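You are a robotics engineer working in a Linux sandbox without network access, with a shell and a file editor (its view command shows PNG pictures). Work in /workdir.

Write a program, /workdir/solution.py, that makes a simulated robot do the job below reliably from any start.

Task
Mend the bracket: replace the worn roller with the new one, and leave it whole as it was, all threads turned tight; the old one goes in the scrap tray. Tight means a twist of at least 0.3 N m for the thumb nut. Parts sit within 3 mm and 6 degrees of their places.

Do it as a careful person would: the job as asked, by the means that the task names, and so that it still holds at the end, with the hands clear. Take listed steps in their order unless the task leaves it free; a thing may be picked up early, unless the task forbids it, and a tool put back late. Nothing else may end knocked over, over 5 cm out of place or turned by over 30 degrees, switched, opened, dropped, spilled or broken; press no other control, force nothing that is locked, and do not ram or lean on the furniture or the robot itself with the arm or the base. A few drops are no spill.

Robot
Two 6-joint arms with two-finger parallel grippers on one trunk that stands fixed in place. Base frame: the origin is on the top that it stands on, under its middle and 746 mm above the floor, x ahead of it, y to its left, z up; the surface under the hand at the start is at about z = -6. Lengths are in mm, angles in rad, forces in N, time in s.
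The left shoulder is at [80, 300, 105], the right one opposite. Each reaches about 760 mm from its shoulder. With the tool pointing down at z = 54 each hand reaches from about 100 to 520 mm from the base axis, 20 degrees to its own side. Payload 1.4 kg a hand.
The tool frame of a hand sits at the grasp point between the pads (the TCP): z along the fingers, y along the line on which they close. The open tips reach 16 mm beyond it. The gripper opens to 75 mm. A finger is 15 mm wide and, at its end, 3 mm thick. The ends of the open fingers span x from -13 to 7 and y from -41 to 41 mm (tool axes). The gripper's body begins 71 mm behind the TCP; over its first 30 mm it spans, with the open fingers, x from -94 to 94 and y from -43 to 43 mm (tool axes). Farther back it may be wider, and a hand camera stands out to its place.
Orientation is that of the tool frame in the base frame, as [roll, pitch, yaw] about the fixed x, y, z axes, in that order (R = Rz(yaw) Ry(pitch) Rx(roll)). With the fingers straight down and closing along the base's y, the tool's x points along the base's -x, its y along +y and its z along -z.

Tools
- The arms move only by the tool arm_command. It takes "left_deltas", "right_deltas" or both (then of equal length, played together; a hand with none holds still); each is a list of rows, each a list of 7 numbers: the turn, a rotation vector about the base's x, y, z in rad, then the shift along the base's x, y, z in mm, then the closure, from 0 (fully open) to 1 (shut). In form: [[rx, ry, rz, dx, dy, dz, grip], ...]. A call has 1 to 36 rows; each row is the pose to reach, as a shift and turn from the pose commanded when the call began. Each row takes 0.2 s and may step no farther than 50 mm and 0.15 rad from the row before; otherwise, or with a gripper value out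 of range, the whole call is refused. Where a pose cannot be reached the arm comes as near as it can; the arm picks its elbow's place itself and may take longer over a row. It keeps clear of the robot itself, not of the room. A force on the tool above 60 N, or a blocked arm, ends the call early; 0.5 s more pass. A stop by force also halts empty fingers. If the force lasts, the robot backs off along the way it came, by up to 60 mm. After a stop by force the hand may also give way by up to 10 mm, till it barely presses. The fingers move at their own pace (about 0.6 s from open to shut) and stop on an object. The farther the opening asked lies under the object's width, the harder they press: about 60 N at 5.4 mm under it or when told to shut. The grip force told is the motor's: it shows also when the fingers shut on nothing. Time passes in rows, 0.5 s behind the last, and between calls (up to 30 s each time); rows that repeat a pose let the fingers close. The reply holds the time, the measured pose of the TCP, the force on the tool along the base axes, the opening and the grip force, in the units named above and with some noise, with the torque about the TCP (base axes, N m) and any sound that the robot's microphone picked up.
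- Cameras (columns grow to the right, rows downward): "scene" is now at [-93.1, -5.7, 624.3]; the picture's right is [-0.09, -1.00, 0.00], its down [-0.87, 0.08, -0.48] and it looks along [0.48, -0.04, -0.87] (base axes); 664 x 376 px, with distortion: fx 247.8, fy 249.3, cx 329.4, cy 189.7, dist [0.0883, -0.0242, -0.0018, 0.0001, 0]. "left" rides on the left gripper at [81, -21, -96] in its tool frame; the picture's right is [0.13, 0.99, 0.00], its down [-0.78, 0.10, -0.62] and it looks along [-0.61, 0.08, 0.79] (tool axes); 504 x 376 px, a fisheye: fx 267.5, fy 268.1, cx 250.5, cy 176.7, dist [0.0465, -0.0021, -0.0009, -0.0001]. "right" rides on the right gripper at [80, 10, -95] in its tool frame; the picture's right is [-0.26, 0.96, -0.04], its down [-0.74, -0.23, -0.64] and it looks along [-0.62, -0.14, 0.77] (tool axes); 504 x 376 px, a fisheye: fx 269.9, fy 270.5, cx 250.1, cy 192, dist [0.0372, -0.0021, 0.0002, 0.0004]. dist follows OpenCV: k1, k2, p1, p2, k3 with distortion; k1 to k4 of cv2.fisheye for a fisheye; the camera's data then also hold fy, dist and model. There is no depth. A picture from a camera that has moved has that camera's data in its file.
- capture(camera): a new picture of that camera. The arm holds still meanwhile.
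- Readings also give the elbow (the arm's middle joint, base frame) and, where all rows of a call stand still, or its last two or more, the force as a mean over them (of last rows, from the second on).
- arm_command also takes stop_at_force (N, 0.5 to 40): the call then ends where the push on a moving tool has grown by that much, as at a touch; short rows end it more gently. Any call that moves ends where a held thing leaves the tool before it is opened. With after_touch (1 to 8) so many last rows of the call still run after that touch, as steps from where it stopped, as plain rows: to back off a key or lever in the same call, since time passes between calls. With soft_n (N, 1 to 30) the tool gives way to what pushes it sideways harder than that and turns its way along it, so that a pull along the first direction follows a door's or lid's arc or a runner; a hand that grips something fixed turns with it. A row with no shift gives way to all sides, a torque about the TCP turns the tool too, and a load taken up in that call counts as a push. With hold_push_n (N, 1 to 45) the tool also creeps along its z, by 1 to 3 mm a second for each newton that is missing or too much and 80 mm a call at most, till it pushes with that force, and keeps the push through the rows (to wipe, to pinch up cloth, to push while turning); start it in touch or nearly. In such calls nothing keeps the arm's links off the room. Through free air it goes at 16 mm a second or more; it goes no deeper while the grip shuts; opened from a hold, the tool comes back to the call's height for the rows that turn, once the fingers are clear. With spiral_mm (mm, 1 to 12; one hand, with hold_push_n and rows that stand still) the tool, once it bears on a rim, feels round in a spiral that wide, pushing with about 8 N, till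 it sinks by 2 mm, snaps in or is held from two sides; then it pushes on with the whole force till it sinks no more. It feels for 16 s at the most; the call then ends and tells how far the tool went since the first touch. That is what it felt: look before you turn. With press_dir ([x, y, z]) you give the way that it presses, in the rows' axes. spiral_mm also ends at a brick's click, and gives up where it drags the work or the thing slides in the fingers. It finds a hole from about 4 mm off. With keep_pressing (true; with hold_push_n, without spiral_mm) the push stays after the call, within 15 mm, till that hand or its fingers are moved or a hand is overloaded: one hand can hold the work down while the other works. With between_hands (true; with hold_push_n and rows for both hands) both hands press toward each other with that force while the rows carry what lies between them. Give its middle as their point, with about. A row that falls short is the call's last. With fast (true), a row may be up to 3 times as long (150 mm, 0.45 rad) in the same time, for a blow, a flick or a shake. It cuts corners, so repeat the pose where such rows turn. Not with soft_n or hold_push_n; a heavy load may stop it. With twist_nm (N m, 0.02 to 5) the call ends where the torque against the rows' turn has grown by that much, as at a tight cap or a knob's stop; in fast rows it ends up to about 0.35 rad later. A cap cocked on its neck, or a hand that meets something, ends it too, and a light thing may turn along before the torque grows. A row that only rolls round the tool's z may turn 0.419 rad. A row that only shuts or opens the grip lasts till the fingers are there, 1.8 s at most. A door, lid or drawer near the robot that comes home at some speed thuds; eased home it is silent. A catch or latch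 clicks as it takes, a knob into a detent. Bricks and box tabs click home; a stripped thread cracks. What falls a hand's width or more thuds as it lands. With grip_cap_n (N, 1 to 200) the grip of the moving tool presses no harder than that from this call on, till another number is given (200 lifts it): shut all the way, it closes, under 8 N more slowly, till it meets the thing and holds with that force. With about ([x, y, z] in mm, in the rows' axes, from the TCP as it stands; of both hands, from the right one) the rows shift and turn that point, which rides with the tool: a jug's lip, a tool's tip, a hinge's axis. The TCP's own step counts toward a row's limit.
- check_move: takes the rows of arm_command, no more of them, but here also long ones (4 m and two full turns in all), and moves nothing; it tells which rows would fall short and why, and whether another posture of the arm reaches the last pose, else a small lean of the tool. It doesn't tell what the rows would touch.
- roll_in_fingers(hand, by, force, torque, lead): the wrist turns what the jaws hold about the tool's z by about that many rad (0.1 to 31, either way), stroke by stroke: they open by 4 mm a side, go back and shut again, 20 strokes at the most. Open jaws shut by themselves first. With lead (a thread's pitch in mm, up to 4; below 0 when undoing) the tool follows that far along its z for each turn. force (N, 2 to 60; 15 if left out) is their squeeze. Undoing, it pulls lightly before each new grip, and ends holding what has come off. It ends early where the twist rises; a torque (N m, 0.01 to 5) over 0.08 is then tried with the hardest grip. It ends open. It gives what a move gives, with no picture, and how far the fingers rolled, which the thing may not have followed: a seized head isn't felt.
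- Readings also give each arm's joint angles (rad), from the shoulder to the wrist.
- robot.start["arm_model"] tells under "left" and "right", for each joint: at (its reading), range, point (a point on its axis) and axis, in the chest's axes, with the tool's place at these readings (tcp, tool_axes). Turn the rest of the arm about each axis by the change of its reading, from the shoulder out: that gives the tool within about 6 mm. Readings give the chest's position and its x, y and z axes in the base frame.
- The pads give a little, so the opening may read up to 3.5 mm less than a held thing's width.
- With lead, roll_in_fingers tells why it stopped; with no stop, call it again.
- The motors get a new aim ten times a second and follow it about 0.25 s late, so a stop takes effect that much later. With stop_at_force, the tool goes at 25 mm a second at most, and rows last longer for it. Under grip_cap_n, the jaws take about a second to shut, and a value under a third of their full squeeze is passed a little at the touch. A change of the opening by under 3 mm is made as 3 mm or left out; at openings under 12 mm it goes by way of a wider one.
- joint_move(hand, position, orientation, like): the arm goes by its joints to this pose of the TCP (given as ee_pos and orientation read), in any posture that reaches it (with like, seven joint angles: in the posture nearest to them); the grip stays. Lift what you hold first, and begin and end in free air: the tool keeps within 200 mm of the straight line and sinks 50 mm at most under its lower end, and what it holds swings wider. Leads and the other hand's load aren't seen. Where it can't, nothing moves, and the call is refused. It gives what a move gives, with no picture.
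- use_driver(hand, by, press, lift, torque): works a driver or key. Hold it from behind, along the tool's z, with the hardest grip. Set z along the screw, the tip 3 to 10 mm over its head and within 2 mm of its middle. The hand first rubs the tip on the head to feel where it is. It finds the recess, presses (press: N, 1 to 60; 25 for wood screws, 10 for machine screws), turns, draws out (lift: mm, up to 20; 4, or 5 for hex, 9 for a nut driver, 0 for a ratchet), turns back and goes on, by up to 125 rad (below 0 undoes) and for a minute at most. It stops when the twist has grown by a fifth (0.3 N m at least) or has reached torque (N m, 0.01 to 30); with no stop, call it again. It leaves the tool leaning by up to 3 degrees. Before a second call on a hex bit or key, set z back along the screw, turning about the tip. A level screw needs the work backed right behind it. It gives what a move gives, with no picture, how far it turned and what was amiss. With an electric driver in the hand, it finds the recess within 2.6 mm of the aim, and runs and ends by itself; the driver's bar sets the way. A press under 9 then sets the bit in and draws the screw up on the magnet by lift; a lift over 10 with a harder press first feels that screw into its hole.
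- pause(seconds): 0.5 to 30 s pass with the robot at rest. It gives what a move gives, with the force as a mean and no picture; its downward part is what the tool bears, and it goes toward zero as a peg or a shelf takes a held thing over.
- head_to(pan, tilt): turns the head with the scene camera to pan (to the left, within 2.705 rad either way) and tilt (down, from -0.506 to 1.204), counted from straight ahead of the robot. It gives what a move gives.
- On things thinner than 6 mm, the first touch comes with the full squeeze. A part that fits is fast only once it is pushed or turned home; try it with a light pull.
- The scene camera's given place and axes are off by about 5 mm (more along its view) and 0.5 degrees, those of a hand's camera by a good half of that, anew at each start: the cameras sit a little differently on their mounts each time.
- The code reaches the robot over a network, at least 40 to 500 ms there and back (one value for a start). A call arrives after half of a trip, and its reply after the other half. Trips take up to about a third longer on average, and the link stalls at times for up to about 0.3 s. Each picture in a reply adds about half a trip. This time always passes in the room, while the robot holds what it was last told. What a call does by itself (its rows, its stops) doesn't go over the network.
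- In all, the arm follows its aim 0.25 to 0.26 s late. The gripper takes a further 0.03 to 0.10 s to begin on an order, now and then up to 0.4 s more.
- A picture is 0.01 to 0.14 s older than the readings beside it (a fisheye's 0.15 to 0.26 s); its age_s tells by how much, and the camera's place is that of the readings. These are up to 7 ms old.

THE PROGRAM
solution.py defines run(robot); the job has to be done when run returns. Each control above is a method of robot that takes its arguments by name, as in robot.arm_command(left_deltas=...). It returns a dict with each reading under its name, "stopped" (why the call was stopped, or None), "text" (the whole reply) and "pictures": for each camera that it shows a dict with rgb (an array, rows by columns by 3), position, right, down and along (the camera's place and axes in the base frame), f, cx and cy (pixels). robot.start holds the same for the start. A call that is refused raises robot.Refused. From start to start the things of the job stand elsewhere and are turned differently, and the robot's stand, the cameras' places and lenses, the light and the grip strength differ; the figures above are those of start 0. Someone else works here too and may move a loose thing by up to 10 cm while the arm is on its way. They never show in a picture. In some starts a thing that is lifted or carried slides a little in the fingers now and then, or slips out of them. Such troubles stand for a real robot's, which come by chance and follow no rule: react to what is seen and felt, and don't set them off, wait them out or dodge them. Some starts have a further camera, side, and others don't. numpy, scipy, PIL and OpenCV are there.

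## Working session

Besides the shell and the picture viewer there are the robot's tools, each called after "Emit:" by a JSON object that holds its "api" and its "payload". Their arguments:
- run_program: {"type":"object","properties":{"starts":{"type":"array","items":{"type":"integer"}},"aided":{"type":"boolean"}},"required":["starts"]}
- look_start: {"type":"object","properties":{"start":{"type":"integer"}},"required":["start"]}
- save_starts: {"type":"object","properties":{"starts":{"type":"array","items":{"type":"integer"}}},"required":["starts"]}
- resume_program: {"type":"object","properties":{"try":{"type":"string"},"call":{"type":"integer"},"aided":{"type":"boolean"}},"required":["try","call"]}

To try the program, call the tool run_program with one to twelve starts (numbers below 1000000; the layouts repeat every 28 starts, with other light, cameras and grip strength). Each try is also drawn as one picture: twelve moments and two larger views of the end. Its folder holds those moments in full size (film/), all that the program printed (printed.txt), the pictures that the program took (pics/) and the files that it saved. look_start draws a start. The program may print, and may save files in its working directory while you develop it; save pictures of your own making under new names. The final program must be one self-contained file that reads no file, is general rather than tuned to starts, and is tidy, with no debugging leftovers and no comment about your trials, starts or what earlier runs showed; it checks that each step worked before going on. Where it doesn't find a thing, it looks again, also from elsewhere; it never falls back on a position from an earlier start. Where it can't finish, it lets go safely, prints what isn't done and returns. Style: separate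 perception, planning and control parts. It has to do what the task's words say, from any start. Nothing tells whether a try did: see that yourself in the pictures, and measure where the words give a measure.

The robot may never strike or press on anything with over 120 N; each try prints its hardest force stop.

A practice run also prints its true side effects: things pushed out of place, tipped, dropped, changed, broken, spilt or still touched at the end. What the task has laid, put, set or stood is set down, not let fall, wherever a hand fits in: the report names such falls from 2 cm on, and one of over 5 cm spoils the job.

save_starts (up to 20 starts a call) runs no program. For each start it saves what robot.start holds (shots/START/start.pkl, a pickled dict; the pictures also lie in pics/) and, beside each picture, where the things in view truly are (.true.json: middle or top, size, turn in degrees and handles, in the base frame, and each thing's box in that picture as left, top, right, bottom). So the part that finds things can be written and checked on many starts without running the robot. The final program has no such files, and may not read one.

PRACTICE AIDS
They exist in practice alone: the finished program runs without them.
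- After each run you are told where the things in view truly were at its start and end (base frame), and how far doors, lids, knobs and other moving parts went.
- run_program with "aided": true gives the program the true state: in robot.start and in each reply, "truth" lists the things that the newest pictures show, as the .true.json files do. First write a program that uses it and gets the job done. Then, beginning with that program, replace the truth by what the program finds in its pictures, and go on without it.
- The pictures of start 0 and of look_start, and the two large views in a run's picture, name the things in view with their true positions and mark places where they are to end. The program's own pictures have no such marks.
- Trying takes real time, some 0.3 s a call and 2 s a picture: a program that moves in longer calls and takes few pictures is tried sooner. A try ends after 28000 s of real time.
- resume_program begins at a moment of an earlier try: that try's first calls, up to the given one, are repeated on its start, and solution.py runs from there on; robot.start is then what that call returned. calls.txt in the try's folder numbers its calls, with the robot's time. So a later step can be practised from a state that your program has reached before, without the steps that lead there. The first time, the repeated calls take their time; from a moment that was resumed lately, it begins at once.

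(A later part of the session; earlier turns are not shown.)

```bash
cd /workdir && cat src/d_photo.py | sed -n 90,279p
```

```text
                photo.block(hull[::len(hull) // 30 + 1], 2)
        return photo

    def block_balls(self, centres, radii):
        local = apply(inv(self.camera), centres)
        depths = norm(local, axis=1) if self.lens.fisheye else local[:, 2]
        for point, radius, depth in zip(local, radii, depths):
            if point[2] > 0.3 * norm(point):
                centre = tuple(int(c) for c in self.lens.project(point))
                cv2.circle(self.blocked, centre, int(self.lens.focal[0] * radius / depth) + 1, 1, -1)

    @staticmethod
    def pick(image, pixels):
        column, row = np.moveaxis(pixels.round().astype(int), -1, 0)
        return image[row.clip(0, image.shape[0] - 1), column.clip(0, image.shape[1] - 1)]

    def shows(self, points):
        return self.pick(self.blocked, self.pixels(points)) == 0

    def tones(self, points, colour):
        """How much of a colour the picture has at each point."""
        return np.log(self.pick(self.rgb, self.pixels(points)) + 12) @ colour

    def unhidden(self, points, model, size, owners=None, margin=0.8):
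        """Which of the points neither the robot nor a solid of the model hides."""
        clear, number = self.shows(points), 0
        for solids, pose in model:
            back = inv(pose)
            eye = apply(back, self.camera[:3, 3]) / size
            local = apply(back, points) / size
            for solid in solids:
                asked = clear if owners is None else clear & (owners != number)
                if not solid.is_mark:
                    clear[np.flatnonzero(asked)[solid.hides(eye, local[asked], margin)]] = False
                number += 1
        return clear

    def edges(self, model, size, others=()):
        """The model's visible edge points, with their outward normals in the picture and tints."""
        columns = []
        for solids, pose in model:
            eye = apply(inv(pose), self.camera[:3, 3]) / size
            for solid in solids:
                points, tangents, outward, seen = solid.outline(eye)
                seen = seen & (solid.tint is not None)
                tint = EITHER if solid.tint is None else solid.tint
                columns.append((apply(pose, points[seen] * size), tangents[seen] @ pose[:3, :3].T,
                                outward[seen] @ pose[:3, :3].T, np.tile(tint, (seen.sum(), 1)),
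                                np.full(seen.sum(), len(columns))))
        points, tangents, outward, tints, owners = (np.concatenate(c) for c in zip(*columns))
        keep = self.unhidden(points, list(model) + list(others), size, owners)
        points, pixels = points[keep], self.pixels(points[keep])
        normals = self.normals(points, tangents[keep])
        sense = (normals * (self.pixels(points + 0.1 * outward[keep]) - pixels)).sum(1)
        return points, normals * np.sign(sense)[:, None], tints[keep]

    def normals(self, points, tangents):
        way = self.pixels(points + 0.1 * tangents) - self.pixels(points)
        return way[:, ::-1] * [1, -1] / (norm(way, axis=1, keepdims=True) + 1e-12)

    @staticmethod
    def contrast(change, tints):
        return np.where(tints.any(-1), (change * tints).sum(-1), norm(change, axis=-1))

    def snap(self, pixels, normals, tints, reach):
        """The likeliest edge along each normal, and a weight from 0 to 1 for it."""
        steps = np.arange(-reach - 1.5, reach + 1.6, 0.5)
        profile = 0
        for side in (-1, 0, 1):
            line = (pixels + side * normals[:, ::-1] * [1, -1])[:, None] + normals[:, None] * steps[:, None]
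            profile = profile + cv2.remap(self.rgb, line.astype(np.float32), None, cv2.INTER_CUBIC,
                                          borderMode=cv2.BORDER_REPLICATE) / 3
        response = self.contrast((profile[:, :-4] - profile[:, 4:]) / 2, tints[:, None])
        before, peak, after, steps = response[:, :-2], response[:, 1:-1], response[:, 2:], steps[3:-3]
        merit = np.sqrt(np.abs(peak)) * np.exp(-(steps / reach) ** 2)
        merit *= (peak >= before) & (peak > after) & (peak > 3.5)
        best = np.arange(len(pixels)), merit.argmax(1)
        found = merit[best] > 0
        between = 0.25 * (before - after)[best] / np.minimum((before - 2 * peak + after)[best], -1e-6)
        shift = (steps[best[1]] + between) * found
        return pixels + normals * shift[:, None], np.minimum(peak[best] / 12, 1) * found

    def slopes(self, points, frame):
        """How the points' pixels move with the six small motions of the frame."""
        return jacobian(lambda six: self.pixels(apply(frame @ nudge(six) @ inv(frame), points)), np.zeros(6))

    def guesses(self, edges_at, frame, doubt, count):
        """A few offsets within the doubt at which the edges lie on the picture's gradients."""
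        rows, columns = np.gradient(cv2.GaussianBlur(self.rgb, (0, 0), 2.0), axis=(0, 1))
        gradient = np.stack([columns, rows], -1) * (self.blocked == 0)[..., None, None]
        points, normals, tints = edges_at(np.eye(4))
        random = np.random.default_rng(0)
        some = random.permutation(len(points))[:160]
        local, normals, tints = apply(inv(frame), points[some]), normals[some], tints[some]
        root = np.linalg.cholesky(doubt)
        best = np.zeros((1, 6))
        for width, many in ((1.2, 3000), (0.3, 1200), (0.1, 800)):
            offsets = np.vstack([best, best[np.arange(many) % len(best)]
                                 + random.normal(0, width, (many, 6)) @ root.T])
            turned = Rotation.from_rotvec(offsets[:, 3:]).as_matrix() @ local.T
            pixels = self.pixels(apply(frame, turned.transpose(0, 2, 1) + offsets[:, None, :3]))
            change = -(self.pick(gradient, pixels) * normals[:, None].astype(np.float32)).sum(-1)
            order = np.argsort(-self.contrast(change, tints).clip(-3, 8).sum(1))[:20]
            best, pixels = offsets[order], pixels[order]
        kept = [0]
        for k in range(1, len(best)):
            if min(np.abs(pixels[k] - pixels[j]).mean() for j in kept) > 2:
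                kept.append(k)
        return list(best[kept[:count]])

    def refine(self, edges_at, frame, doubt, offset, reaches):
        prior = inv(doubt)
        for reach in reaches:
            moved = frame @ nudge(offset)
            points, normals, tints = edges_at(moved @ inv(frame))
            if len(points) < 6:
                return Match(offset, np.zeros((6, 6)), np.zeros(6), np.zeros(len(points)))
            pixels = self.pixels(points)
            found, trust = self.snap(pixels, normals, tints, reach)
            slopes = (self.slopes(points, moved) * normals[..., None]).sum(1)
            wanted = ((found - pixels) * normals).sum(1) + slopes @ offset
            variance = 0.15 + 0.001 * len(points)  # neighbouring edge points share their errors
            for width in (0.6, 0.4, 0.3, 0.3, 0.3):
                miss = wanted - slopes @ offset
                weighted = slopes.T * trust / (1 + (miss / (width * reach)) ** 2) ** 1.5 / variance
                offset = np.linalg.solve(weighted @ slopes + prior, weighted @ wanted)
        return Match(offset, weighted @ slopes, weighted @ wanted, np.sqrt(trust) * (np.abs(miss) < 1.0))

    def match_edges(self, edges_at, frame, doubt, good):
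        """Fits edges whose frame is uncertain by the covariance doubt; searches if the fit is not good."""
        best = self.refine(edges_at, frame, doubt, np.zeros(6), (5, 3, 2, 2))
        if best.quality < good and len(edges_at(np.eye(4))[0]) >= 6:
            for offset in self.guesses(edges_at, frame, doubt, 3):
                other = self.refine(edges_at, frame, doubt, offset, (6, 4, 3, 2, 2))
                best = max(best, other, key=lambda match: match.quality)
        return best

    def match(self, model, size, doubt, others=(), good=1.0):
        """Fits a model, moved as one piece about the frame of its first member."""
        def edges_at(motion):
            return self.edges([(solids, motion @ pose) for solids, pose in model], size, others)
        return self.match_edges(edges_at, model[0][1], doubt, good)


# ======================================================================================
# Perception: the hand in its own camera
# ======================================================================================

TIP = 16.0
FULL_OPENING = 75.0
# Cross sections of a finger in the tool frame: rear and front x, inner and outer y from its pad, z.
FINGER = np.array([(-7.0, 6.06, -0.09, 2.76, 15.95), (-30.1, 5.93, 1.11, 7.6, -10.77),
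                   (-59.7, 6.13, 2.65, 21.65, -45.0), (-76.0, 6.2, 3.0, 29.0, -62.0), (-80.0, 6.2, 3.0, 29.0, -75.0)])
PALM = np.array([(x, y, z) for x in (-90, 8) for y in (-70, 70) for z in (-68, -130)], float)


def hand_pieces(opening):
    """The corners of convex pieces that cover the gripper, in the tool frame."""
    def piece(cuts, side):
        return np.array([(x, side * (opening / 2 + y), cut[4]) for cut in cuts for x in cut[:2] for y in cut[2:4]])
    return [PALM] + [piece(cuts, side) for cuts in (FINGER[:2], FINGER[1:]) for side in (1, -1)]


def finger_outline(opening):
    """Points and tangents on the outline that the open fingers show to their camera."""
    points, tangents = [], []
    for side in (1, -1):
        def corner(cut, x, y):
            return np.array([FINGER[cut, x], side * (opening / 2 + FINGER[cut, y]), FINGER[cut, 4]])
        rear = corner(0, 0, 2)
        chain = [rear + 0.8 * (corner(2, 0, 2) - rear), rear, corner(0, 1, 2), corner(0, 1, 3),
                 corner(1, 1, 3), corner(2, 1, 3)]
        for start, end, count in zip(chain, chain[1:], (24, 4, 1, 12, 20)):
            points += [start + (end - start) * (k + 1) / (count + 1) for k in range(count)]
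            tangents += [side * (end - start) / norm(end - start)] * count
    return np.array(points), np.array(tangents)


def find_mount(picture, stated, opening):
    """The camera's true pose in the tool frame, from the fingers' outline, and the fit's quality."""
    photo = Photo(picture, stated)
    points, tangents = finger_outline(opening)

    def edges_at(motion):
        moved = apply(motion, points)
        return moved, photo.normals(moved, tangents @ motion[:3, :3].T), np.tile(DARK, (len(points), 1))
    match = photo.match_edges(edges_at, stated, spread(2.5, 2.5, 4, 0.004, 0.004, 0.004), 1.1)
    return stated @ inv(nudge(match.offset)), match.quality
```

```bash
cd /workdir && grep -n "height_over_seat\|While trying\|DROP\|== step" runs/049_start271/trace.txt | cut -c1-170 | sed -n '/step 14/,$p' | head -70; echo ------; grep -n "look_at_bracket\|While trying\|DROP\|== step" runs/049_start277/trace.txt | cut -c1-150 | sed -n '/step 13/,$p' | head -120
```

```text
1357:== step 14 fit the bush call 830 t 1365.0 size 0.9438 bracket [ 320.44 -121.72  -79.08]
1370:While trying to fit the bush: the bush slipped out of the fingers
1409: 874 match [_m<match_on_post<height_over_seat] n=37 q=0.80 [-0.3  0.2  0.  -0.  -0.   0. ]
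1410: 874 match [_m<match_on_post<height_over_seat] n=37 q=0.80 [-0.3  0.1 -7.7 -0.  -0.3  0. ]
1411: 874 match [_m<match_on_post<height_over_seat] n=37 q=0.80 [ -0.3  -0.  -15.5   0.   -0.3   0. ]
1412: 874 match [_m<match_on_post<height_over_seat] n=37 q=0.77 [ -0.3  -1.3 -11.6  23.4  -1.7  -0. ]
1413:== step 15 fit the bush call 874 t 1417.2 size 0.9442 bracket [ 319.13 -121.86  -79.22]
1449: 903 match [_m<match_on_post<height_over_seat] n=21 q=0.39 [ 0.1  0.4 -1.3 -0.   0.   0. ]
1450: 903 match [_m<match_on_post<height_over_seat] n=21 q=0.37 [ 0.2  0.4 -9.  -0.3  0.1  0. ]
1451: 903 match [_m<match_on_post<height_over_seat] n=21 q=0.37 [  0.3   0.4 -16.7  -0.3   0.1   0. ]
1452: 903 match [_m<match_on_post<height_over_seat] n=36 q=0.36 [  0.8   0.4 -16.6   3.4 -30.    0. ]
1453:While trying to fit the bush: the bush isn't on its seat
1456: 905 match [_m<match_on_post<height_over_seat] n=20 q=0.49 [ 0.1  0.2 -1.5 -0.   0.  -0. ]
1457: 905 match [_m<match_on_post<height_over_seat] n=20 q=0.49 [ 0.2  0.2 -9.2 -0.3  0.1  0. ]
1458: 905 match [_m<match_on_post<height_over_seat] n=20 q=0.49 [  0.3   0.2 -17.   -0.3   0.2   0. ]
1459: 905 match [_m<match_on_post<height_over_seat] n=36 q=0.37 [  1.    0.3 -16.4   3.8 -29.5   0. ]
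1472: 917 match [_m<match_on_post<height_over_seat] n=20 q=0.41 [ 0.1 -0.1 -1.3  0.  -0.  -0. ]
1473: 917 match [_m<match_on_post<height_over_seat] n=20 q=0.38 [ 0.1 -0.1 -8.8  0.1  0.  -0. ]
1474: 917 match [_m<match_on_post<height_over_seat] n=37 q=0.33 [  0.2  -0.1 -16.4   0.1   0.   -0. ]
1475: 917 match [_m<match_on_post<height_over_seat] n=37 q=0.37 [  0.9  -0.1 -16.3   1.9 -30.5  -0. ]
1476:While trying to fit the bush: the bush isn't on its seat
1479: 919 match [_m<match_on_post<height_over_seat] n=20 q=0.46 [ 0.  -0.1 -1.4  0.  -0.   0. ]
1480: 919 match [_m<match_on_post<height_over_seat] n=20 q=0.46 [ 0.1 -0.1 -9.1  0.1  0.   0. ]
1481: 919 match [_m<match_on_post<height_over_seat] n=20 q=0.46 [  0.2  -0.1 -16.9   0.1   0.1   0. ]
1482: 919 match [_m<match_on_post<height_over_seat] n=37 q=0.41 [  1.1  -0.1 -16.6  -1.3 -31.6  -0. ]
1770:While trying to fit the bush: the bush can't be found
1773: 1091 match [_m<match_on_post<height_over_seat] n=20 q=0.40 [ 0.  -0.1 -0.8 -0.  -0.  -0. ]
1774: 1091 match [_m<match_on_post<height_over_seat] n=21 q=0.41 [ 0.1 -0.1 -8.6 -0.1  0.   0. ]
1775: 1091 match [_m<match_on_post<height_over_seat] n=36 q=0.30 [  0.3  -0.2 -16.3  -0.1   0.1   0. ]
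1776: 1091 match [_m<match_on_post<height_over_seat] n=36 q=0.37 [  1.    0.1 -15.8  -3.6 -29.5  -0. ]
2023:While trying to fit the bush: the bush slipped out of the fingers
2026: 1256 match [_m<match_on_post<height_over_seat] n=20 q=0.39 [ 0.  -0.2 -1.3  0.  -0.  -0. ]
2027: 1256 match [_m<match_on_post<height_over_seat] n=20 q=0.39 [ 0.1 -0.2 -9.   0.2  0.   0. ]
2028: 1256 match [_m<match_on_post<height_over_seat] n=20 q=0.39 [  0.2  -0.2 -16.6   0.2   0.1   0. ]
2029: 1256 match [_m<match_on_post<height_over_seat] n=36 q=0.36 [  0.8  -0.  -16.6  -0.2 -31.   -0. ]
2162:While trying to fit the bush: the bush can't be found
2166: 1363 match [_m<match_on_post<height_over_seat] n=21 q=0.26 [ 0.  -0.1 -1.7 -0.  -0.  -0. ]
2167: 1363 match [_m<match_on_post<height_over_seat] n=20 q=0.24 [ 0.1 -0.1 -9.2  0.   0.   0. ]
2168: 1363 match [_m<match_on_post<height_over_seat] n=37 q=0.19 [  0.2  -0.2 -15.9  -0.1   0.1   0. ]
2169: 1363 match [_m<match_on_post<height_over_seat] n=36 q=0.29 [  1.2  -0.2 -15.7   4.2 -29.1  -0. ]
2378:While trying to fit the bush: the bush is out of reach
2381: 1465 match [_m<match_on_post<height_over_seat] n=20 q=0.41 [-0.  -0.1 -1.3  0.  -0.   0. ]
2382: 1465 match [_m<match_on_post<height_over_seat] n=21 q=0.42 [ 0.1 -0.1 -8.9  0.1 -0.   0. ]
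2383: 1465 match [_m<match_on_post<height_over_seat] n=37 q=0.33 [  0.2  -0.2 -16.4   0.1   0.    0. ]
2384: 1465 match [_m<match_on_post<height_over_seat] n=36 q=0.35 [  0.9  -0.1 -16.4  -2.7 -29.8  -0. ]
2430:While trying to fit the bush: the bush is out of reach
2634:While trying to fit the bush: the bush can't be found
2636:== step 16 lay aside what is held call 1610 t 2745.5 size 0.9442 bracket [ 319.4  -121.67  -79.6 ]
2637:== step 17 let go of what is held call 1610 t 2745.5 size 0.9442 bracket [ 319.4  -121.67  -79.6 ]
2638:== step 18 lay aside what is held call 1610 t 2745.5 size 0.9442 bracket [ 319.4  -121.67  -79.6 ]
2639:== step 19 let go of what is held call 1610 t 2745.5 size 0.9442 bracket [ 319.4  -121.67  -79.6 ]
2640:== step 20 take the hands clear call 1610 t 2745.5 size 0.9442 bracket [ 319.4  -121.67  -79.6 ]
------
630:== step 13 fit the idler arm call 604 t 1040.3 size 0.9538 bracket [ 272.53 -200.11  -78.78]
643: 616 match [_m<look_at_bracket<look_at_bracket] n=138 q=0.92 [ 1.2  0.1  0.1 -0.  -0.1  0.2]
648: 618 match [_m<look_at_bracket<look_at_bracket] n=140 q=0.93 [ 0.5 -0.1  0.2  0.  -0.  -0.1]
666: 634 match [_m<look_at_bracket<look_at_bracket] n=211 q=0.92 [-0.3  0.3 -0.1 -0.  -0.   0. ]
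668:== step 14 fit the bush call 634 t 1086.1 size 0.9533 bracket [ 273.1  -200.69  -78.68]
684:DROP 14 bush [226. -79. 132.]
686:While trying to fit the bush: the bush slipped out of the fingers
707: 668 match [_m<look_at_bracket<look_at_bracket] n=509 q=0.90 [-0.1 -1.   0.1  0.  -0.1 -0.1]
712: 670 match [_m<look_at_bracket<look_at_bracket] n=514 q=0.91 [-0.   0.3  0.2  0.1 -0.1 -0. ]
728: 684 match [_m<look_at_bracket<look_at_bracket] n=518 q=0.91 [ 0.2  0.2  0.2  0.  -0.1  0.1]
730:== step 15 fit the bush call 684 t 1148.8 size 0.9536 bracket [ 271.72 -200.48  -78.88]
744:DROP 15 bush [-48.  25. 132.]
746:While trying to fit the bush: the bush slipped out of the fingers
748: 700 match [_m<look_at_bracket<look_at_bracket] n=524 q=0.93 [ 0.4  0.4  0.   0.  -0.   0. ]
774: 722 match [_m<look_at_bracket<look_at_bracket] n=524 q=0.92 [ 0.3  0.4 -0.1  0.1 -0.  -0. ]
779: 724 match [_m<look_at_bracket<look_at_bracket] n=523 q=0.93 [-0.1  0.6 -0.   0.1 -0.  -0. ]
796: 739 match [_m<look_at_bracket<look_at_bracket] n=522 q=0.93 [ 0.8  0.3 -0.   0.  -0.  -0.1]
801:== step 16 fit the thumb nut call 739 t 1221.9 size 0.9534 bracket [ 272.27 -201.33  -79.  ]
816: 754 match [_m<look_at_bracket<look_at_bracket] n=653 q=0.93 [ 0.6 -1.2 -0.3  0.1  0.  -0.1]
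819: 757 match [_m<look_at_bracket<look_at_bracket] n=620 q=0.89 [-0.5 -0.3 -0.8  0.   0.1 -0. ]
824: 763 match [_m<look_at_bracket<look_at_bracket] n=555 q=0.77 [-0.8  0.2 -0.1  0.   0.   0.1]
829: 765 match [_m<look_at_bracket<look_at_bracket] n=547 q=0.77 [ 0.   0.1 -0.   0.   0.  -0.1]
843: 777 match [_m<look_at_bracket<look_at_bracket] n=395 q=0.84 [-0.1  0.5 -0.2  0.  -0.  -0. ]
849: 783 match [_m<look_at_bracket<look_at_bracket] n=401 q=0.83 [-0.2 -0.3 -0.2 -0.  -0.   0.1]
855: 789 match [_m<look_at_bracket<look_at_bracket] n=397 q=0.83 [-0.2  0.  -0.2  0.   0.   0. ]
861: 795 match [_m<look_at_bracket<look_at_bracket] n=402 q=0.83 [-0.1  0.1 -0.1  0.  -0.   0. ]
867: 801 match [_m<look_at_bracket<look_at_bracket] n=396 q=0.85 [-0.   0.3 -0.1  0.  -0.   0. ]
873: 807 match [_m<look_at_bracket<look_at_bracket] n=394 q=0.82 [ 0.2 -0.  -0.   0.1  0.   0. ]
879: 813 match [_m<look_at_bracket<look_at_bracket] n=388 q=0.84 [-0.3  0.3 -0.1  0.   0.   0. ]
885: 819 match [_m<look_at_bracket<look_at_bracket] n=392 q=0.82 [-0.  -0.2 -0.1  0.  -0.  -0. ]
892: 827 match [_m<look_at_bracket<look_at_bracket] n=395 q=0.84 [ 0.3  0.3 -0.2  0.   0.  -0. ]
898: 834 match [_m<look_at_bracket<look_at_bracket] n=385 q=0.85 [-0.1 -0.   0.   0.  -0.   0. ]
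904: 841 match [_m<look_at_bracket<look_at_bracket] n=388 q=0.85 [-0.   0.2 -0.3 -0.   0.   0.1]
911: 849 match [_m<look_at_bracket<look_at_bracket] n=390 q=0.84 [ 0.2  0.1 -0.   0.  -0.  -0.1]
919: 856 match [_m<look_at_bracket<look_at_bracket] n=580 q=0.74 [-0.   0.2  0.2  0.1  0.   0.1]
946: 883 match [_m<look_at_bracket<look_at_bracket] n=524 q=0.74 [-0.6  0.  -0.2 -0.   0.  -0.1]
948:== step 17 fit the thumb nut call 883 t 1506.9 size 0.9555 bracket [ 271.8  -200.07  -78.83]
967:DROP 17 thumb nut [120. -72. 155.]
969:While trying to fit the thumb nut: the thumb nut slipped out of the fingers
1028: 940 match [_m<look_at_bracket<look_at_bracket] n=688 q=0.78 [ 1.   0.2 -0.1  0.1  0.1 -0.2]
1031: 943 match [_m<look_at_bracket<look_at_bracket] n=590 q=0.72 [-0.2  1.6  0.2  0.1  0.   0.1]
1037: 950 match [_m<look_at_bracket<look_at_bracket] n=539 q=0.74 [-0.4 -0.5 -0.2  0.   0.   0. ]
1042: 952 match [_m<look_at_bracket<look_at_bracket] n=536 q=0.70 [-0.3  0.1 -0.1  0.   0.  -0. ]
1055: 963 match [_m<look_at_bracket<look_at_bracket] n=248 q=0.58 [ 0.1 -3.1  1.1  0.3  0.1 -2.3]
1056: 963 match [_m<look_at_bracket<look_at_bracket] n=245 q=0.60 [ 0.  -3.8  0.8  0.2  0.1 -2.9]
1057: 963 match [_m<look_at_bracket<look_at_bracket] n=245 q=0.60 [ 0.  -3.8  0.8  0.2  0.1 -3. ]
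1067:While trying to fit the thumb nut: the bracket isn't where it was
1069: 979 match [_m<look_at_bracket<look_at_bracket] n=671 q=0.77 [-0.9 -2.4 -0.2  0.1  0.1  0.1]
1072: 982 match [_m<look_at_bracket<look_at_bracket] n=580 q=0.73 [-0.4  0.7 -0.1  0.   0.   0. ]
1077: 988 match [_m<look_at_bracket<look_at_bracket] n=524 q=0.73 [-0.5  0.5 -0.1  0.   0.   0. ]
1087: 998 match [_m<look_at_bracket<look_at_bracket] n=247 q=0.57 [ 0.3 -3.6  0.9  0.2  0.1 -2.4]
1088: 998 match [_m<look_at_bracket<look_at_bracket] n=247 q=0.59 [ 0.2 -4.1  0.6  0.1  0.1 -2.9]
1089: 998 match [_m<look_at_bracket<look_at_bracket] n=247 q=0.59 [ 0.2 -4.2  0.6  0.1  0.1 -3. ]
1099:While trying to fit the thumb nut: the bracket isn't where it was
1101: 1014 match [_m<look_at_bracket<look_at_bracket] n=676 q=0.76 [-0.9 -1.3  0.1  0.   0.   0.2]
1104: 1017 match [_m<look_at_bracket<look_at_bracket] n=578 q=0.74 [-0.   0.7  0.1  0.   0.   0.1]
1109: 1023 match [_m<look_at_bracket<look_at_bracket] n=528 q=0.74 [-0.2 -0.1 -0.1  0.   0.  -0.1]
1119: 1033 match [_m<look_at_bracket<look_at_bracket] n=248 q=0.58 [ 0.4 -3.5  1.2  0.3  0.1 -2.5]
1120: 1033 match [_m<look_at_bracket<look_at_bracket] n=246 q=0.60 [ 0.3 -4.2  0.8  0.2  0.1 -3. ]
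1121: 1033 match [_m<look_at_bracket<look_at_bracket] n=246 q=0.61 [ 0.3 -4.2  0.8  0.2  0.1 -3. ]
1127: 1039 match [_m<look_at_bracket<look_at_bracket] n=245 q=0.61 [-0.6  0.6  0.5  0.1  0.1 -0. ]
1133: 1045 match [_m<look_at_bracket<look_at_bracket] n=248 q=0.59 [ 0.   1.1  0.7  0.2  0.1 -0. ]
1134: 1045 match [_m<look_at_bracket<look_at_bracket] n=248 q=0.59 [0.  1.1 0.7 0.2 0.1 0. ]
1135: 1045 match [_m<look_at_bracket<look_at_bracket] n=248 q=0.59 [0.  1.1 0.7 0.2 0.1 0. ]
1145:While trying to fit the thumb nut: the bracket isn't where it was
1147: 1061 match [_m<look_at_bracket<look_at_bracket] n=674 q=0.76 [-0.9 -1.6 -0.   0.   0.   0.2]
1150: 1064 match [_m<look_at_bracket<look_at_bracket] n=566 q=0.73 [-0.   1.4  0.2  0.   0.   0.1]
1156: 1071 match [_m<look_at_bracket<look_at_bracket] n=533 q=0.70 [-0.4 -0.1 -0.2  0.   0.  -0. ]
1166: 1081 match [_m<look_at_bracket<look_at_bracket] n=246 q=0.63 [ 0.6 -3.2  1.1  0.3  0.1 -2.3]
1172: 1087 match [_m<look_at_bracket<look_at_bracket] n=246 q=0.59 [-0.4  0.7  0.6  0.2  0.1 -0.4]
1173: 1087 match [_m<look_at_bracket<look_at_bracket] n=246 q=0.60 [-0.4  0.6  0.6  0.1  0.1 -0.5]
1174: 1087 match [_m<look_at_bracket<look_at_bracket] n=246 q=0.60 [-0.4  0.6  0.6  0.1  0.1 -0.5]
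1184:While trying to fit the thumb nut: the bracket isn't where it was
1186: 1103 match [_m<look_at_bracket<look_at_bracket] n=674 q=0.76 [-0.3 -1.3 -0.2  0.   0.   0.2]
1189: 1106 match [_m<look_at_bracket<look_at_bracket] n=559 q=0.73 [-0.4  1.7  0.1  0.   0.   0.1]
1195: 1113 match [_m<look_at_bracket<look_at_bracket] n=523 q=0.72 [-0.2 -0.4 -0.2  0.   0.  -0. ]
1205: 1123 match [_m<look_at_bracket<look_at_bracket] n=244 q=0.61 [ 0.3 -3.5  1.   0.2  0.1 -2.4]
1211: 1129 match [_m<look_at_bracket<look_at_bracket] n=245 q=0.60 [-0.6  0.7  0.7  0.2  0.1 -0.3]
1212: 1129 match [_m<look_at_bracket<look_at_bracket] n=245 q=0.59 [-0.6  0.6  0.7  0.2  0.1 -0.4]
1213: 1129 match [_m<look_at_bracket<look_at_bracket] n=245 q=0.59 [-0.6  0.6  0.7  0.2  0.1 -0.4]
1223:While trying to fit the thumb nut: the bracket isn't where it was
1225: 1145 match [_m<look_at_bracket<look_at_bracket] n=672 q=0.76 [-0.6 -1.5 -0.1  0.   0.   0.2]
1228: 1148 match [_m<look_at_bracket<look_at_bracket] n=569 q=0.76 [-0.4  1.9  0.   0.  -0.   0.2]
1233: 1154 match [_m<look_at_bracket<look_at_bracket] n=530 q=0.73 [-0.1 -0.2 -0.1  0.   0.  -0. ]
1243: 1164 match [_m<look_at_bracket<look_at_bracket] n=243 q=0.58 [ 0.8 -3.1  0.9  0.2  0.1 -2.3]
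1244: 1164 match [_m<look_at_bracket<look_at_bracket] n=243 q=0.59 [ 0.7 -3.8  0.6  0.1  0.1 -2.9]
1245: 1164 match [_m<look_at_bracket<look_at_bracket] n=243 q=0.60 [ 0.7 -3.8  0.6  0.1  0.1 -3. ]
1255:While trying to fit the thumb nut: the bracket isn't where it was
1257: 1180 match [_m<look_at_bracket<look_at_bracket] n=672 q=0.76 [-0.2 -1.5  0.   0.   0.   0.2]
1260: 1183 match [_m<look_at_bracket<look_at_bracket] n=562 q=0.73 [-0.1  1.1 -0.4 -0.   0.   0.1]
1265: 1189 match [_m<look_at_bracket<look_at_bracket] n=520 q=0.73 [-0.3  0.2 -0.1  0.   0.   0.1]
1275: 1199 match [_m<look_at_bracket<look_at_bracket] n=239 q=0.59 [ 0.6 -3.3  1.   0.2  0.1 -2.3]
1276: 1199 match [_m<look_at_bracket<look_at_bracket] n=243 q=0.58 [ 0.5 -4.2  0.6  0.2  0.1 -3.1]
1277: 1199 match [_m<look_at_bracket<look_at_bracket] n=243 q=0.58 [ 0.5 -4.2  0.6  0.2  0.1 -3.1]
1287:While trying to fit the thumb nut: the bracket isn't where it was
1289:== step 18 lay aside what is held call 1212 t 2091.2 size 0.9547 bracket [ 274.37 -201.34  -79.01]
1290:== step 19 let go of what is held call 1212 t 2091.2 size 0.9547 bracket [ 274.37 -201.34  -79.01]
1291:== step 20 lay aside what is held call 1212 t 2091.2 size 0.9547 bracket [ 274.37 -201.34  -79.01]
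1292:== step 21 let go of what is held call 1212 t 2091.2 size 0.9547 bracket [ 274.37 -201.34  -79.01]
1293:== step 22 take the hands clear call 1212 t 2091.2 size 0.9547 bracket [ 274.37 -201.34  -79.01]
```

```bash
cd /workdir && cat src/c_parts.py; sed -n 730,948p runs/049_start277/trace.txt | cut -c1-210 | sed -n '40,75p;180,220p'
```

```text
# Rolls and pitches at which a part may come to rest other than level and upright.
PROPPED, ON_SIDE, ON_OTHER_SIDE, UPSIDE_DOWN = (0, 0), (np.pi / 2, 0), (-np.pi / 2, 0), (np.pi, 0)


def bore(radius, height, tint, x=0.0):
    return [hole(radius, end, tint, (x, 0)) for end in (0, height)]


class Kind:
    """A sort of part: its solids from its underside up, where the fingertips go and how hard they squeeze.

    It is looked for by the colour of one solid, its cue. Its falls are the ways in which it may lie
    after one. A soft part may be squashed by no more than its give.
    """

    def __init__(self, solids, colour, grip_height, squeeze, grip_x=0.0, holes=(0.0,),
                 cue=0, falls=(PROPPED, ON_SIDE), give=np.inf):
        body = solids[0]
        self.solids, self.colour, self.squeeze = solids, colour, squeeze
        self.holes, self.cue, self.falls, self.give = holes, solids[cue], falls, give
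        self.grip_point, self.waist = np.array([grip_x, 0.0, grip_height]), np.array([grip_x, 0.0, body.middle[2]])
        self.is_round, self.is_vivid = not body.core.any(), colour in (RED, GREEN, BLUE, YELLOW)
        self.middle, self.width, self.body_top = body.middle, body.width, body.profile[-1, 1]
        rims = [solid.outline(1000 * UP)[0] for solid in solids]
        self.body_hull, self.hull = rims[0], np.vstack(rims)
        self.height = self.hull[:, 2].max()
        self.mounted = [body.tinted(colour) if cue == 0 else body]  # how it looks on the bracket, its holes filled
        self.mounted += [solid for solid in solids[1:] if solid.radius > 7 or solid.at[0] not in holes]

    def shows(self, colour):
        return max(np.dot(colour, self.colour), np.dot(colour, self.solids[0].tint)) > 0.2

    def across(self, grasp):
        """The line in its frame along which the fingers of a tool at this pose come to hold it."""
        x, y, z = grasp[:3, 1]
        axis = np.array([x, y, 0] if self.is_round else [0, y * (abs(y) > 0.45), z * (abs(z) > 0.3)])
        return axis / norm(axis)

    def span(self, grasp):
        return self.width if self.is_round else np.ptp(self.body_hull @ self.across(grasp))

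    def pinched(self, grasp, size):
        """A tool's pose in the part's frame once the fingers have squared and centred it."""
        fingers, axis, point = grasp[:3, 1], self.across(grasp), self.waist * size
        grasp = turned(grasp, np.cross(fingers, axis) / np.sinc(np.arccos(min(fingers @ axis, 1)) / np.pi), point)
        grasp = pose_of(axis * (axis @ (point - grasp[:3, 3]))) @ grasp
        return flat_pose(0, 0, np.pi / 2 - bearing(axis)) @ grasp if self.is_round else grasp

    def resting(self, pose, size, level=0.0):
        """The pose, raised or lowered till the part touches a level."""
        return raised(pose, level - apply(pose, self.hull * size)[:, 2].min())


# The bracket's frame lies on the table under the middle of the plate; the idler sits on the post at -x.
POST_X, PIN_X, PULLEY_X = 95.0, -58.0, -15.9
PLATE_TOP, SHANK_TOP, PIN_TOP, POST_TOP = 15.45, 67.2, 86.3, 109.0
THREAD_PITCH, THREAD_LENGTH, MOST_TURNS = 1.25, 6.3, 11

POSTS = [Solid(drum(*section), None, (x, 0)) for x in (-POST_X, POST_X)
         for section in ((11, PLATE_TOP, 24), (6, 24, SHANK_TOP), (4, SHANK_TOP, POST_TOP))]
PLATE = [Solid([(0, PLATE_TOP)], EITHER, core=(149.9, 59.9)),
         Solid([(0, PLATE_TOP)], EITHER, (0, -41.9), core=(50.2, 8.2)),
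         Solid(drum(1, 0, PLATE_TOP - 0.5), None, core=(149, 59), gap=50),
         *(hole(3.4, PLATE_TOP, LIGHT, (x, y)) for x in (-138.4, 138.4) for y in (-42, 42)), *POSTS]

ROLLER = Kind([Solid(drum(27.75, 0, 24.2, 2), BLUE), *bore(21.2, 24.2, BLUE)], BLUE, 14.0, 25)
WORN_ROLLER = Kind([Solid(drum(27.75, 0, 24.2, 2), EITHER), *bore(21.2, 24.2, DARK)], DRAB, 14.0, 25)
RING = Kind([Solid(drum(14.65, 0, 8.1), YELLOW, gap=2), *bore(6.3, 8.1, LIGHT)], YELLOW, 3.0, 40)
SPACER = Kind([Solid(drum(11.05, 0, 12.1), EITHER, gap=2), *bore(6.25, 12.1, LIGHT)], LIGHT, 5.0, 20)
BUSH = Kind([Solid(drum(11.45, 0, 8.8), DARK_GREEN, gap=2), *bore(4.4, 8.8, LIGHT)], GREEN, 3.5, 15, give=3.5)
NUT = Kind([Solid(drum(14.55, 5.8, 20, 1), RED, gap=2), hole(3.9, 0, LIGHT), hole(3.9, 20, RED),
            Solid(drum(9.3, 0, 5.8), EITHER)], RED, 9.5, 20, falls=(PROPPED, (0.72, 0), ON_SIDE, UPSIDE_DOWN))
BRACE = Kind([Solid(drum(11.2, 0, 10), DARK, core=(100.7, 3.5)), Solid(drum(12, 10, 18.1), None, (POST_X, 0)),
              *bore(4.5, 10, LIGHT, -POST_X), *bore(4.5, 18.1, LIGHT, POST_X),
              Solid([(2.8, 17)], LIGHT, (PIN_X, 0), gap=1.2)], DARK, 2.5, 50, holes=(-POST_X, POST_X),
             falls=(PROPPED, ON_SIDE, ON_OTHER_SIDE, UPSIDE_DOWN))
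IDLER = Kind([Solid(drum(7.3, 0, 8), YELLOW, (-57.5, 0), core=(44.5, 5.55)), *bore(3.55, 8, YELLOW, PIN_X),
              *bore(4.5, 8, YELLOW, -POST_X), Solid(drum(21, 8.9, 31.4), EITHER, (PULLEY_X, 0)),
              Solid(drum(6.05, 31.4, 32.6), DARK, (PULLEY_X, 0), gap=2)], LIGHT, 3.3, 50, -70.0, (-POST_X, PIN_X),
             cue=-2, falls=(PROPPED, (0.9, -0.1), (-0.9, -0.1), (np.pi / 2, -0.1), (-np.pi / 2, -0.1), (np.pi, -0.3)))

TRAY_FLOOR, TRAY_HEIGHT = 4.0, 27.0
TRAY = [Solid(drum(2, 0, TRAY_FLOOR - 0.5), None, core=(66, 56), gap=50)]
TRAY += [Solid(drum(3, 0, TRAY_HEIGHT), None, at, core, gap=50) for side in (1, -1)
         for at, core in (((0, 55 * side), (65, 0)), ((65 * side, 0), (0, 55)))]

# What sits on a post from the bottom up, each with the height of its underside.
SEATS = {ROLLER: 23.8, WORN_ROLLER: 23.8, RING: 48.4, SPACER: 56.5, BRACE: 69.0, IDLER: 79.0, BUSH: 87.1, NUT: 96.0}


 717 play [shut<grip<pick_up] r tips [13.4 54.1 17.9] err [-0.1  1.   0.6 -4.2  0.1  2.7] F [0.1, -1.3, 1.3] Tz -0.02 g 5.1 o 18.4
   # 718 arm_command ['stopped in row 1 (right hand): the held thing left the tool; the commanded pose is now the measured one']
 719 play [move<pick_up<fetch] r tips [13.1 52.6 37.6] err [ 1.3  1.4  1.8 -4.1 15.   0.8] F [-1.6, -0.4, -0.8] Tz 0.0 g 5.6 o 18.4 part [13.2 52.5 34.7]
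 720 play [travel<_dropping<hover] r tips [ 13.7  52.9 136.8] err [ 1.1  0.8  2.3 -4.3 12.2  1.8] F [-0.3, -0.2, -0.8] Tz -0.01 g 5.4 o 18.4 part [ 13.7  52.9 133.9]
 721 play [travel<_dropping<hover] r tips [-95.4   1.  128.4] err [-0.9 -0.2 -2.4  0.9 -8.2  4.1] F [-0.6, 0.2, 0.6] Tz 0.03 g 5.0 o 18.4 part [-95.3   0.9 125.5]
 722 match [_m<look_at_bracket<look_at_bracket] n=524 q=0.92 [ 0.3  0.4 -0.1  0.1 -0.  -0. ]
 722 match [_m<gauge<line_up] n=35 q=0.68 [ 1.4 -0.2 -1.   0.1 -2.1 -0. ]
 722 gauge True r tips [-95.5   0.1 129. ] err [-0.2  0.1 -2.9  0.1 -7.7  3.9] F [-0.6, 0.2, 0.6] Tz 0.03 g 5.0 o 18.4 part [-95.8   0.6 126. ]
 722 match [_m<match_on_post<missing_under] n=105 q=0.96 [-0.1 -0.2  0.2 -0.1 -0.2  0.3]
 723 play [move<line_up<put_on_post] r tips [-95.6  -0.3 119.5] err [-0.6  0.6 -1.4  0.7 -9.1  2.9] F [0.5, 0.5, 1.1] Tz 0.02 g 5.4 o 18.4 part [-95.9   0.2 116.5]
 724 match [_m<look_at_bracket<look_at_bracket] n=523 q=0.93 [-0.1  0.6 -0.   0.1 -0.  -0. ]
 724 match [_m<gauge<line_up] n=34 q=0.65 [ 1.2 -0.3 -1.5  0.  -2.2 -0. ]
 724 gauge True r tips [-95.   -0.7 119.9] err [-0.2  0.3 -1.8 -0.4 -8.8  4.2] F [0.5, 0.5, 1.1] Tz 0.02 g 5.4 o 18.4 part [-95.3  -0.  116.8]
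 725 play [move<line_up<put_on_post] r tips [-95.   -0.1 117.2] err [ -0.7  -0.   -2.    0.6 -10.9   2.4] F [0.6, 0.5, 0.9] Tz 0.01 g 5.7 o 18.4 part [-95.4   0.7 114.1]
 726 play [settle<line_up<put_on_post] r tips [-94.9  -0.3 116.2] err [-0.4 -0.  -1.   2.6 -4.  -1.5] F [0.3, 0.1, 0.0] Tz 0.01 g 4.9 o 18.4 part [-95.2   0.4 113.1]
 727 play [settle<line_up<put_on_post] r tips [-95.5  -1.5 115.4] err [ 0.2  1.1 -0.2  0.7  2.9 -0.4] F [-0.9, -0.4, 1.1] Tz 0.0 g 5.3 o 18.4 part [-95.8  -0.8 112.2]
 728 play [settle<line_up<put_on_post] r tips [-94.9  -1.1 115.5] err [ 0.2  0.4 -0.3  2.7  0.9  1.6] F [-1.6, 0.4, -0.3] Tz 0.03 g 5.1 o 18.4 part [-95.2  -0.4 112.3]
 729 play [move<push_to<slide_down] r tips [-94.7  -0.5 111.4] err [-0.1 -0.1 -0.7  2.6 -1.1  1.6] F [0.3, 0.4, 0.8] Tz -0.04 g 4.9 o 18.4 part [-95.    0.2 108.2]
 730 play [push_to<slide_down<put_on_post] r tips [-94.7   0.3 110.4] err [-0.8 -0.5  0.3  2.6 -2.   1.5] F [-0.8, -0.1, 0.9] Tz -0.03 g 5.1 o 18.2 part [-95.    1.  107.2]
 731 play [wiggle<push_to<slide_down] r tips [-95.3   0.  106.5] err [-0.9  0.1  4.   0.6  4.  -2.4] F [-0.6, 0.2, -0.4] Tz 0.05 g 5.2 o 18.2 part [-95.6   0.7 103.3]
 732 play [move<push_to<slide_down] r tips [-95.7   0.6  95.4] err [-1.5  0.2 -0.8 -2.5 -3.9 -2.5] F [0.0, -0.1, 0.1] Tz 0.03 g 12.4 o 19.6 part [-96.1   1.3  92.2]
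 733 play [move<push_to<slide_down] r tips [-95.8   0.4  90.8] err [-1.4  0.4 -1.5 -2.5 -5.9 -3.5] F [0.9, 0.0, 0.4] Tz -0.01 g 13.7 o 19.8 part [-96.2   1.1  87.7]
 734 play [push_to<slide_down<put_on_post] r tips [-95.4   0.5  89. ] err [-1.4 -0.   0.3 -0.4 -1.9 -2.5] F [0.0, 0.3, 1.4] Tz 0.02 g 13.3 o 19.8 part [-95.8   1.2  85.8]
 735 play [move<slide_down<put_on_post] r tips [-95.4   0.5  89.2] err [-1.4 -0.  -1.4 -0.4 -3.9 -2.5] F [1.4, 1.2, 2.0] Tz -0.01 g 13.7 o 19.8 part [-95.8   1.2  86. ]
 736 play [open<let_go<release] r tips [-95.1   0.5  88.9] err [-1.2 -0.2 -1.1 -0.5 -3.9 -2.5] F [0.0, -0.2, -0.5] Tz 0.05 g 0.0 o 34.8
 737 play [move<travel<_dropping] r tips [-93.6   0.  134. ] err [-0.  -1.3  2.2 -0.7  4.  -0.4] F [-0.6, -1.0, -1.6] Tz 0.01 g 0.0 o 34.8
 738 play [travel<_dropping<hover] r tips [-95.5   1.6 135.4] err [-1.5 -0.4  0.9 -2.5  1.  -2.6] F [0.1, -0.4, 0.3] Tz 0.0 g 0.0 o 74.8
 739 match [_m<look_at_bracket<look_at_bracket] n=522 q=0.93 [ 0.8  0.3 -0.   0.  -0.  -0.1]
 739 match [_m<match_on_post<height_over_seat] n=21 q=0.62 [-0.1  0.  -1.6  0.  -0.   0. ]
 739 match [_m<match_on_post<height_over_seat] n=21 q=0.62 [-0.1 -0.  -9.2  0.1 -0.1  0. ]
 739 match [_m<match_on_post<height_over_seat] n=21 q=0.62 [ -0.   -0.1 -16.8   0.1  -0.1   0. ]
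 739 match [_m<match_on_post<height_over_seat] n=42 q=0.22 [ 1.1 -3.1 -0.9 16.5  7.4 -0. ]
== step 16 fit the thumb nut call 739 t 1221.9 size 0.9534 bracket [ 272.27 -201.33  -79.  ]
 741 play [travel<_dropping<close_in_on] r tips [208.5 -21.9  83.2] err [ -1.7   0.1  -2.4   5.3 -11.6  -0.2] F [-0.2, 0.7, 1.1] Tz -0.05 g 0.0 o 74.8
 742 match [_m<fit<refit] n=62 q=0.97 [ 0.1 -1.1 -0.2  0.   0.  -0. ]
 742 spot thumb nut True [ 287.8 -400.9   -2.4]
 847 play [open<let_go<release] r tips [ 95.    0.4 104.5] err [  0.    0.4   0.4   6.2 -16.5  -6.2] F [0.9, -0.6, 0.4] Tz 0.0 g 0.1 o 41.6
 848 play [turn_nut<regrip_nut<screw_on] r tips [ 95.3   0.9 105.8] err [ 0.2 -0.9 -0.9  0.8 -3.3  1.4] F [0.8, 0.1, -0.3] Tz 0.0 g 0.1 o 41.6
 849 match [_m<look_at_bracket<look_at_bracket] n=390 q=0.84 [ 0.2  0.1 -0.   0.  -0.  -0.1]
 850 play [move<regrip_nut<screw_on] r tips [ 95.1   0.2 106. ] err [ 0.1 -0.2 -0.5  1.7 -3.3  1.4] F [1.4, 0.2, 0.7] Tz 0.02 g 0.3 o 41.6
 851 play [shut<grip<regrip_nut] r tips [ 95.    0.7 106. ] err [-0.  -0.7 -0.5  3.7 -1.2  2.4] F [1.5, 0.2, -0.1] Tz -0.05 g 49.9 o 28.6
   # 852 arm_command ['stopped in row 28 (right hand): the torque grew by the amount asked; the commanded pose is now the measured one']
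 852 play [turn_nut<screw_on<install] r tips [ 95.9   0.8 105.3] err [ 0.  0.  0. -0.  0.  0.] F [-0.3, 1.2, 1.6] Tz -0.02 g 50.0 o 28.8 part [96.   0.9 95.3]
 853 play [bear_down<screw_on<install] l tips [-126.8   44.8   17.8] err [ 0.6  0.8 -2.4 -8.2 -1.1 14. ] F [0.2, -1.3, 18.1] Tz 0.07 g 0.0 o 14.6
 854 play [open<let_go<release] r tips [ 95.8   1.  105.3] err [-0.1  0.1 -0.   0.  -0.  -0. ] F [-0.1, 0.2, 0.5] Tz 0.02 g 0.1 o 40.8
 855 play [turn_nut<regrip_nut<screw_on] r tips [ 94.3  -0.4 103.9] err [ 1.2  1.3  1.3  7.5 12.4 -2.9] F [0.6, -0.1, 0.6] Tz 0.01 g 0.0 o 40.8
 856 match [_m<look_at_bracket<look_at_bracket] n=580 q=0.74 [-0.   0.2  0.2  0.1  0.   0.1]
 857 play [move<regrip_nut<screw_on] r tips [ 95.2  -1.8 104.2] err [ 1.6  0.6  1.3  9.4  9.5 -7. ] F [0.8, -0.3, -0.6] Tz 0.0 g 0.1 o 40.8
 858 play [settle<grip<regrip_nut] r tips [ 95.4  -0.9 105.3] err [ 0.9  0.   0.2  0.   7.5 -3. ] F [-1.3, 0.5, -1.2] Tz 0.01 g 0.0 o 40.8
 859 play [shut<grip<regrip_nut] r tips [ 96.2   0.1 105.6] err [ 0.4 -1.1 -0.1  5.1  7.5 -5. ] F [-0.8, 0.5, 0.4] Tz 0.03 g 50.4 o 28.6
 860 play [turn_nut<tighten<screw_on] r tips [ 96.3  -0.2 105.5] err [  0.6  -1.   -0.    3.3   7.5 -28. ] F [-1.0, 1.9, 0.3] Tz 0.11 g 50.3 o 28.6 part [96.1  0.3 95.9]
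 861 play [turn_nut<tighten<screw_on] r tips [ 96.4   0.  105.5] err [  0.5  -1.2  -0.    3.6   5.4 -40. ] F [0.6, 0.6, 2.9] Tz 0.09 g 49.7 o 28.6 part [96.2  0.5 95.9]
 862 play [turn_nut<tighten<screw_on] r tips [ 96.4  -0.1 105.5] err [  0.6  -1.2  -0.    4.1   6.3 -44. ] F [-0.1, -0.9, 0.1] Tz 0.2 g 49.9 o 28.6 part [96.3  0.4 95.9]
 863 play [turn_nut<tighten<screw_on] r tips [ 96.4  -0.1 105.5] err [  0.5  -1.2  -0.    4.5   3.2 -48. ] F [0.8, 2.1, 3.3] Tz 0.22 g 50.1 o 28.6 part [96.2  0.4 95.9]
 864 play [turn_nut<tighten<screw_on] r tips [ 96.3   0.  105.5] err [  0.3  -1.2  -0.    5.1   3.1 -50. ] F [1.1, 0.8, 2.1] Tz 0.24 g 49.7 o 28.6 part [96.1  0.5 95.9]
 865 play [turn_nut<tighten<screw_on] r tips [ 96.4  -0.1 105.5] err [  0.5  -1.2  -0.    5.7   7.  -56. ] F [0.4, -0.4, 0.5] Tz 0.3 g 50.6 o 28.6 part [96.3  0.3 95.9]
 866 play [turn_nut<tighten<screw_on] r tips [ 96.2   0.  105.5] err [  0.2  -1.1  -0.    5.1   2.9 -56. ] F [1.5, 0.5, 2.9] Tz 0.24 g 50.1 o 28.6 part [96.1  0.5 95.9]
 867 play [turn_nut<tighten<screw_on] r tips [ 96.3   0.1 105.6] err [  0.2  -1.2  -0.1   3.5   4.8 -56. ] F [0.7, -0.8, 1.8] Tz 0.25 g 49.6 o 28.6 part [96.2  0.6 96. ]
 868 play [turn_nut<tighten<screw_on] r tips [ 96.5   0.1 105.5] err [  0.2  -1.4  -0.    6.1   2.6 -62. ] F [1.2, 0.9, 1.3] Tz 0.31 g 49.6 o 28.6 part [96.4  0.6 95.8]
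 869 play [turn_nut<tighten<screw_on] r tips [ 96.1  -0.1 105.6] err [  0.3  -1.1  -0.1   2.5   4.5 -64. ] F [0.9, -0.2, 1.5] Tz 0.37 g 50.1 o 28.6 part [96.1  0.4 96. ]
 870 play [turn_nut<tighten<screw_on] r tips [ 96.   -0.1 105.5] err [  0.2  -0.9  -0.1   2.8   2.4 -71. ] F [2.2, -2.1, 1.8] Tz 0.44 g 50.0 o 28.6 part [95.9  0.4 95.9]
 871 play [turn_nut<tighten<screw_on] r tips [ 96.2   0.1 105.6] err [  0.   -1.1  -0.1   5.6   4.1 -66. ] F [1.7, -0.2, 1.7] Tz 0.39 g 50.3 o 28.6 part [96.1  0.6 95.9]
 872 play [turn_nut<tighten<screw_on] r tips [ 96.2  -0.2 105.5] err [  0.2  -1.1  -0.1   4.    3.9 -68. ] F [0.4, 1.1, 1.2] Tz 0.44 g 49.8 o 28.6 part [96.1  0.3 95.9]
 873 play [turn_nut<tighten<screw_on] r tips [ 96.2   0.  105.5] err [  0.   -1.2  -0.1   6.4   3.7 -76. ] F [0.0, 0.5, 3.6] Tz 0.5 g 50.4 o 28.6 part [96.2  0.5 95.9]
 874 play [turn_nut<tighten<screw_on] r tips [ 96.2   0.  105.5] err [ -0.   -1.2  -0.1   4.7   1.6 -83. ] F [1.4, 0.4, 1.9] Tz 0.55 g 49.9 o 28.6 part [96.3  0.6 95.9]
 875 play [turn_nut<tighten<screw_on] r tips [ 96.1  -0.2 105.5] err [  0.2  -1.1  -0.1   3.3   3.4 -78.1] F [-0.1, 0.8, 0.7] Tz 0.49 g 50.1 o 28.6 part [96.1  0.3 95.9]
 876 play [open<let_go<release] r tips [ 95.2   0.3 105.5] err [ -0.3  -0.2  -0.    4.4   1.  -19. ] F [-0.2, -0.3, -1.0] Tz 0.0 g 0.1 o 41.6
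 877 play [travel<_dropping<go_to_rest] r tips [ 96.3  -1.4 133.5] err [  1.3  -1.3   2.4   4.3   5.  -12.1] F [-1.1, 0.4, -2.0] Tz 0.01 g 0.0 o 41.6
 878 play [travel<_dropping<go_to_rest] r tips [ 97.7 -40.7 188.5] err [ -1.8   0.5  -0.1  -6.1 -54.1  12.7] F [0.2, -0.6, 0.3] Tz 0.02 g 0.1 o 74.6
 879 play [ease_off<plate_held<__exit__] l tips [-125.    45.3   20.8] err [-0.8 -1.2 -4.6  4.6 -6.4 10.4] F [-1.9, 1.6, 0.6] Tz -0.01 g 0.1 o 15.2
 880 play [travel<_dropping<go_to_rest] l tips [-129.2   44.4  131.3] err [  3.4   3.9   3.1 -18.4  15.5  10. ] F [-0.8, 1.6, -1.1] Tz 0.0 g 0.0 o 15.2
 881 play [travel<_dropping<go_to_rest] l tips [-517.4   83.5  187.1] err [  -3.7    0.     1.3   -6.2 -103.2   -3.1] F [0.1, -1.0, 0.2] Tz 0.01 g 0.1 o 74.6
 882 play [travel<_dropping<hover] r tips [ 93.9   0.6 138.5] err [-0.4  1.1 -2.3 -5.3 -9.1 11.4] F [1.0, 0.3, -0.4] Tz 0.01 g 0.0 o 74.6
 883 match [_m<look_at_bracket<look_at_bracket] n=524 q=0.74 [-0.6  0.  -0.2 -0.   0.  -0.1]
 883 match [_m<match_on_post<height_over_seat] n=50 q=0.90 [-0.   0.4 -0.3 -0.1 -0.  -0. ]
== step 17 fit the thumb nut call 883 t 1506.9 size 0.9555 bracket [ 271.8  -200.07  -78.83]
```

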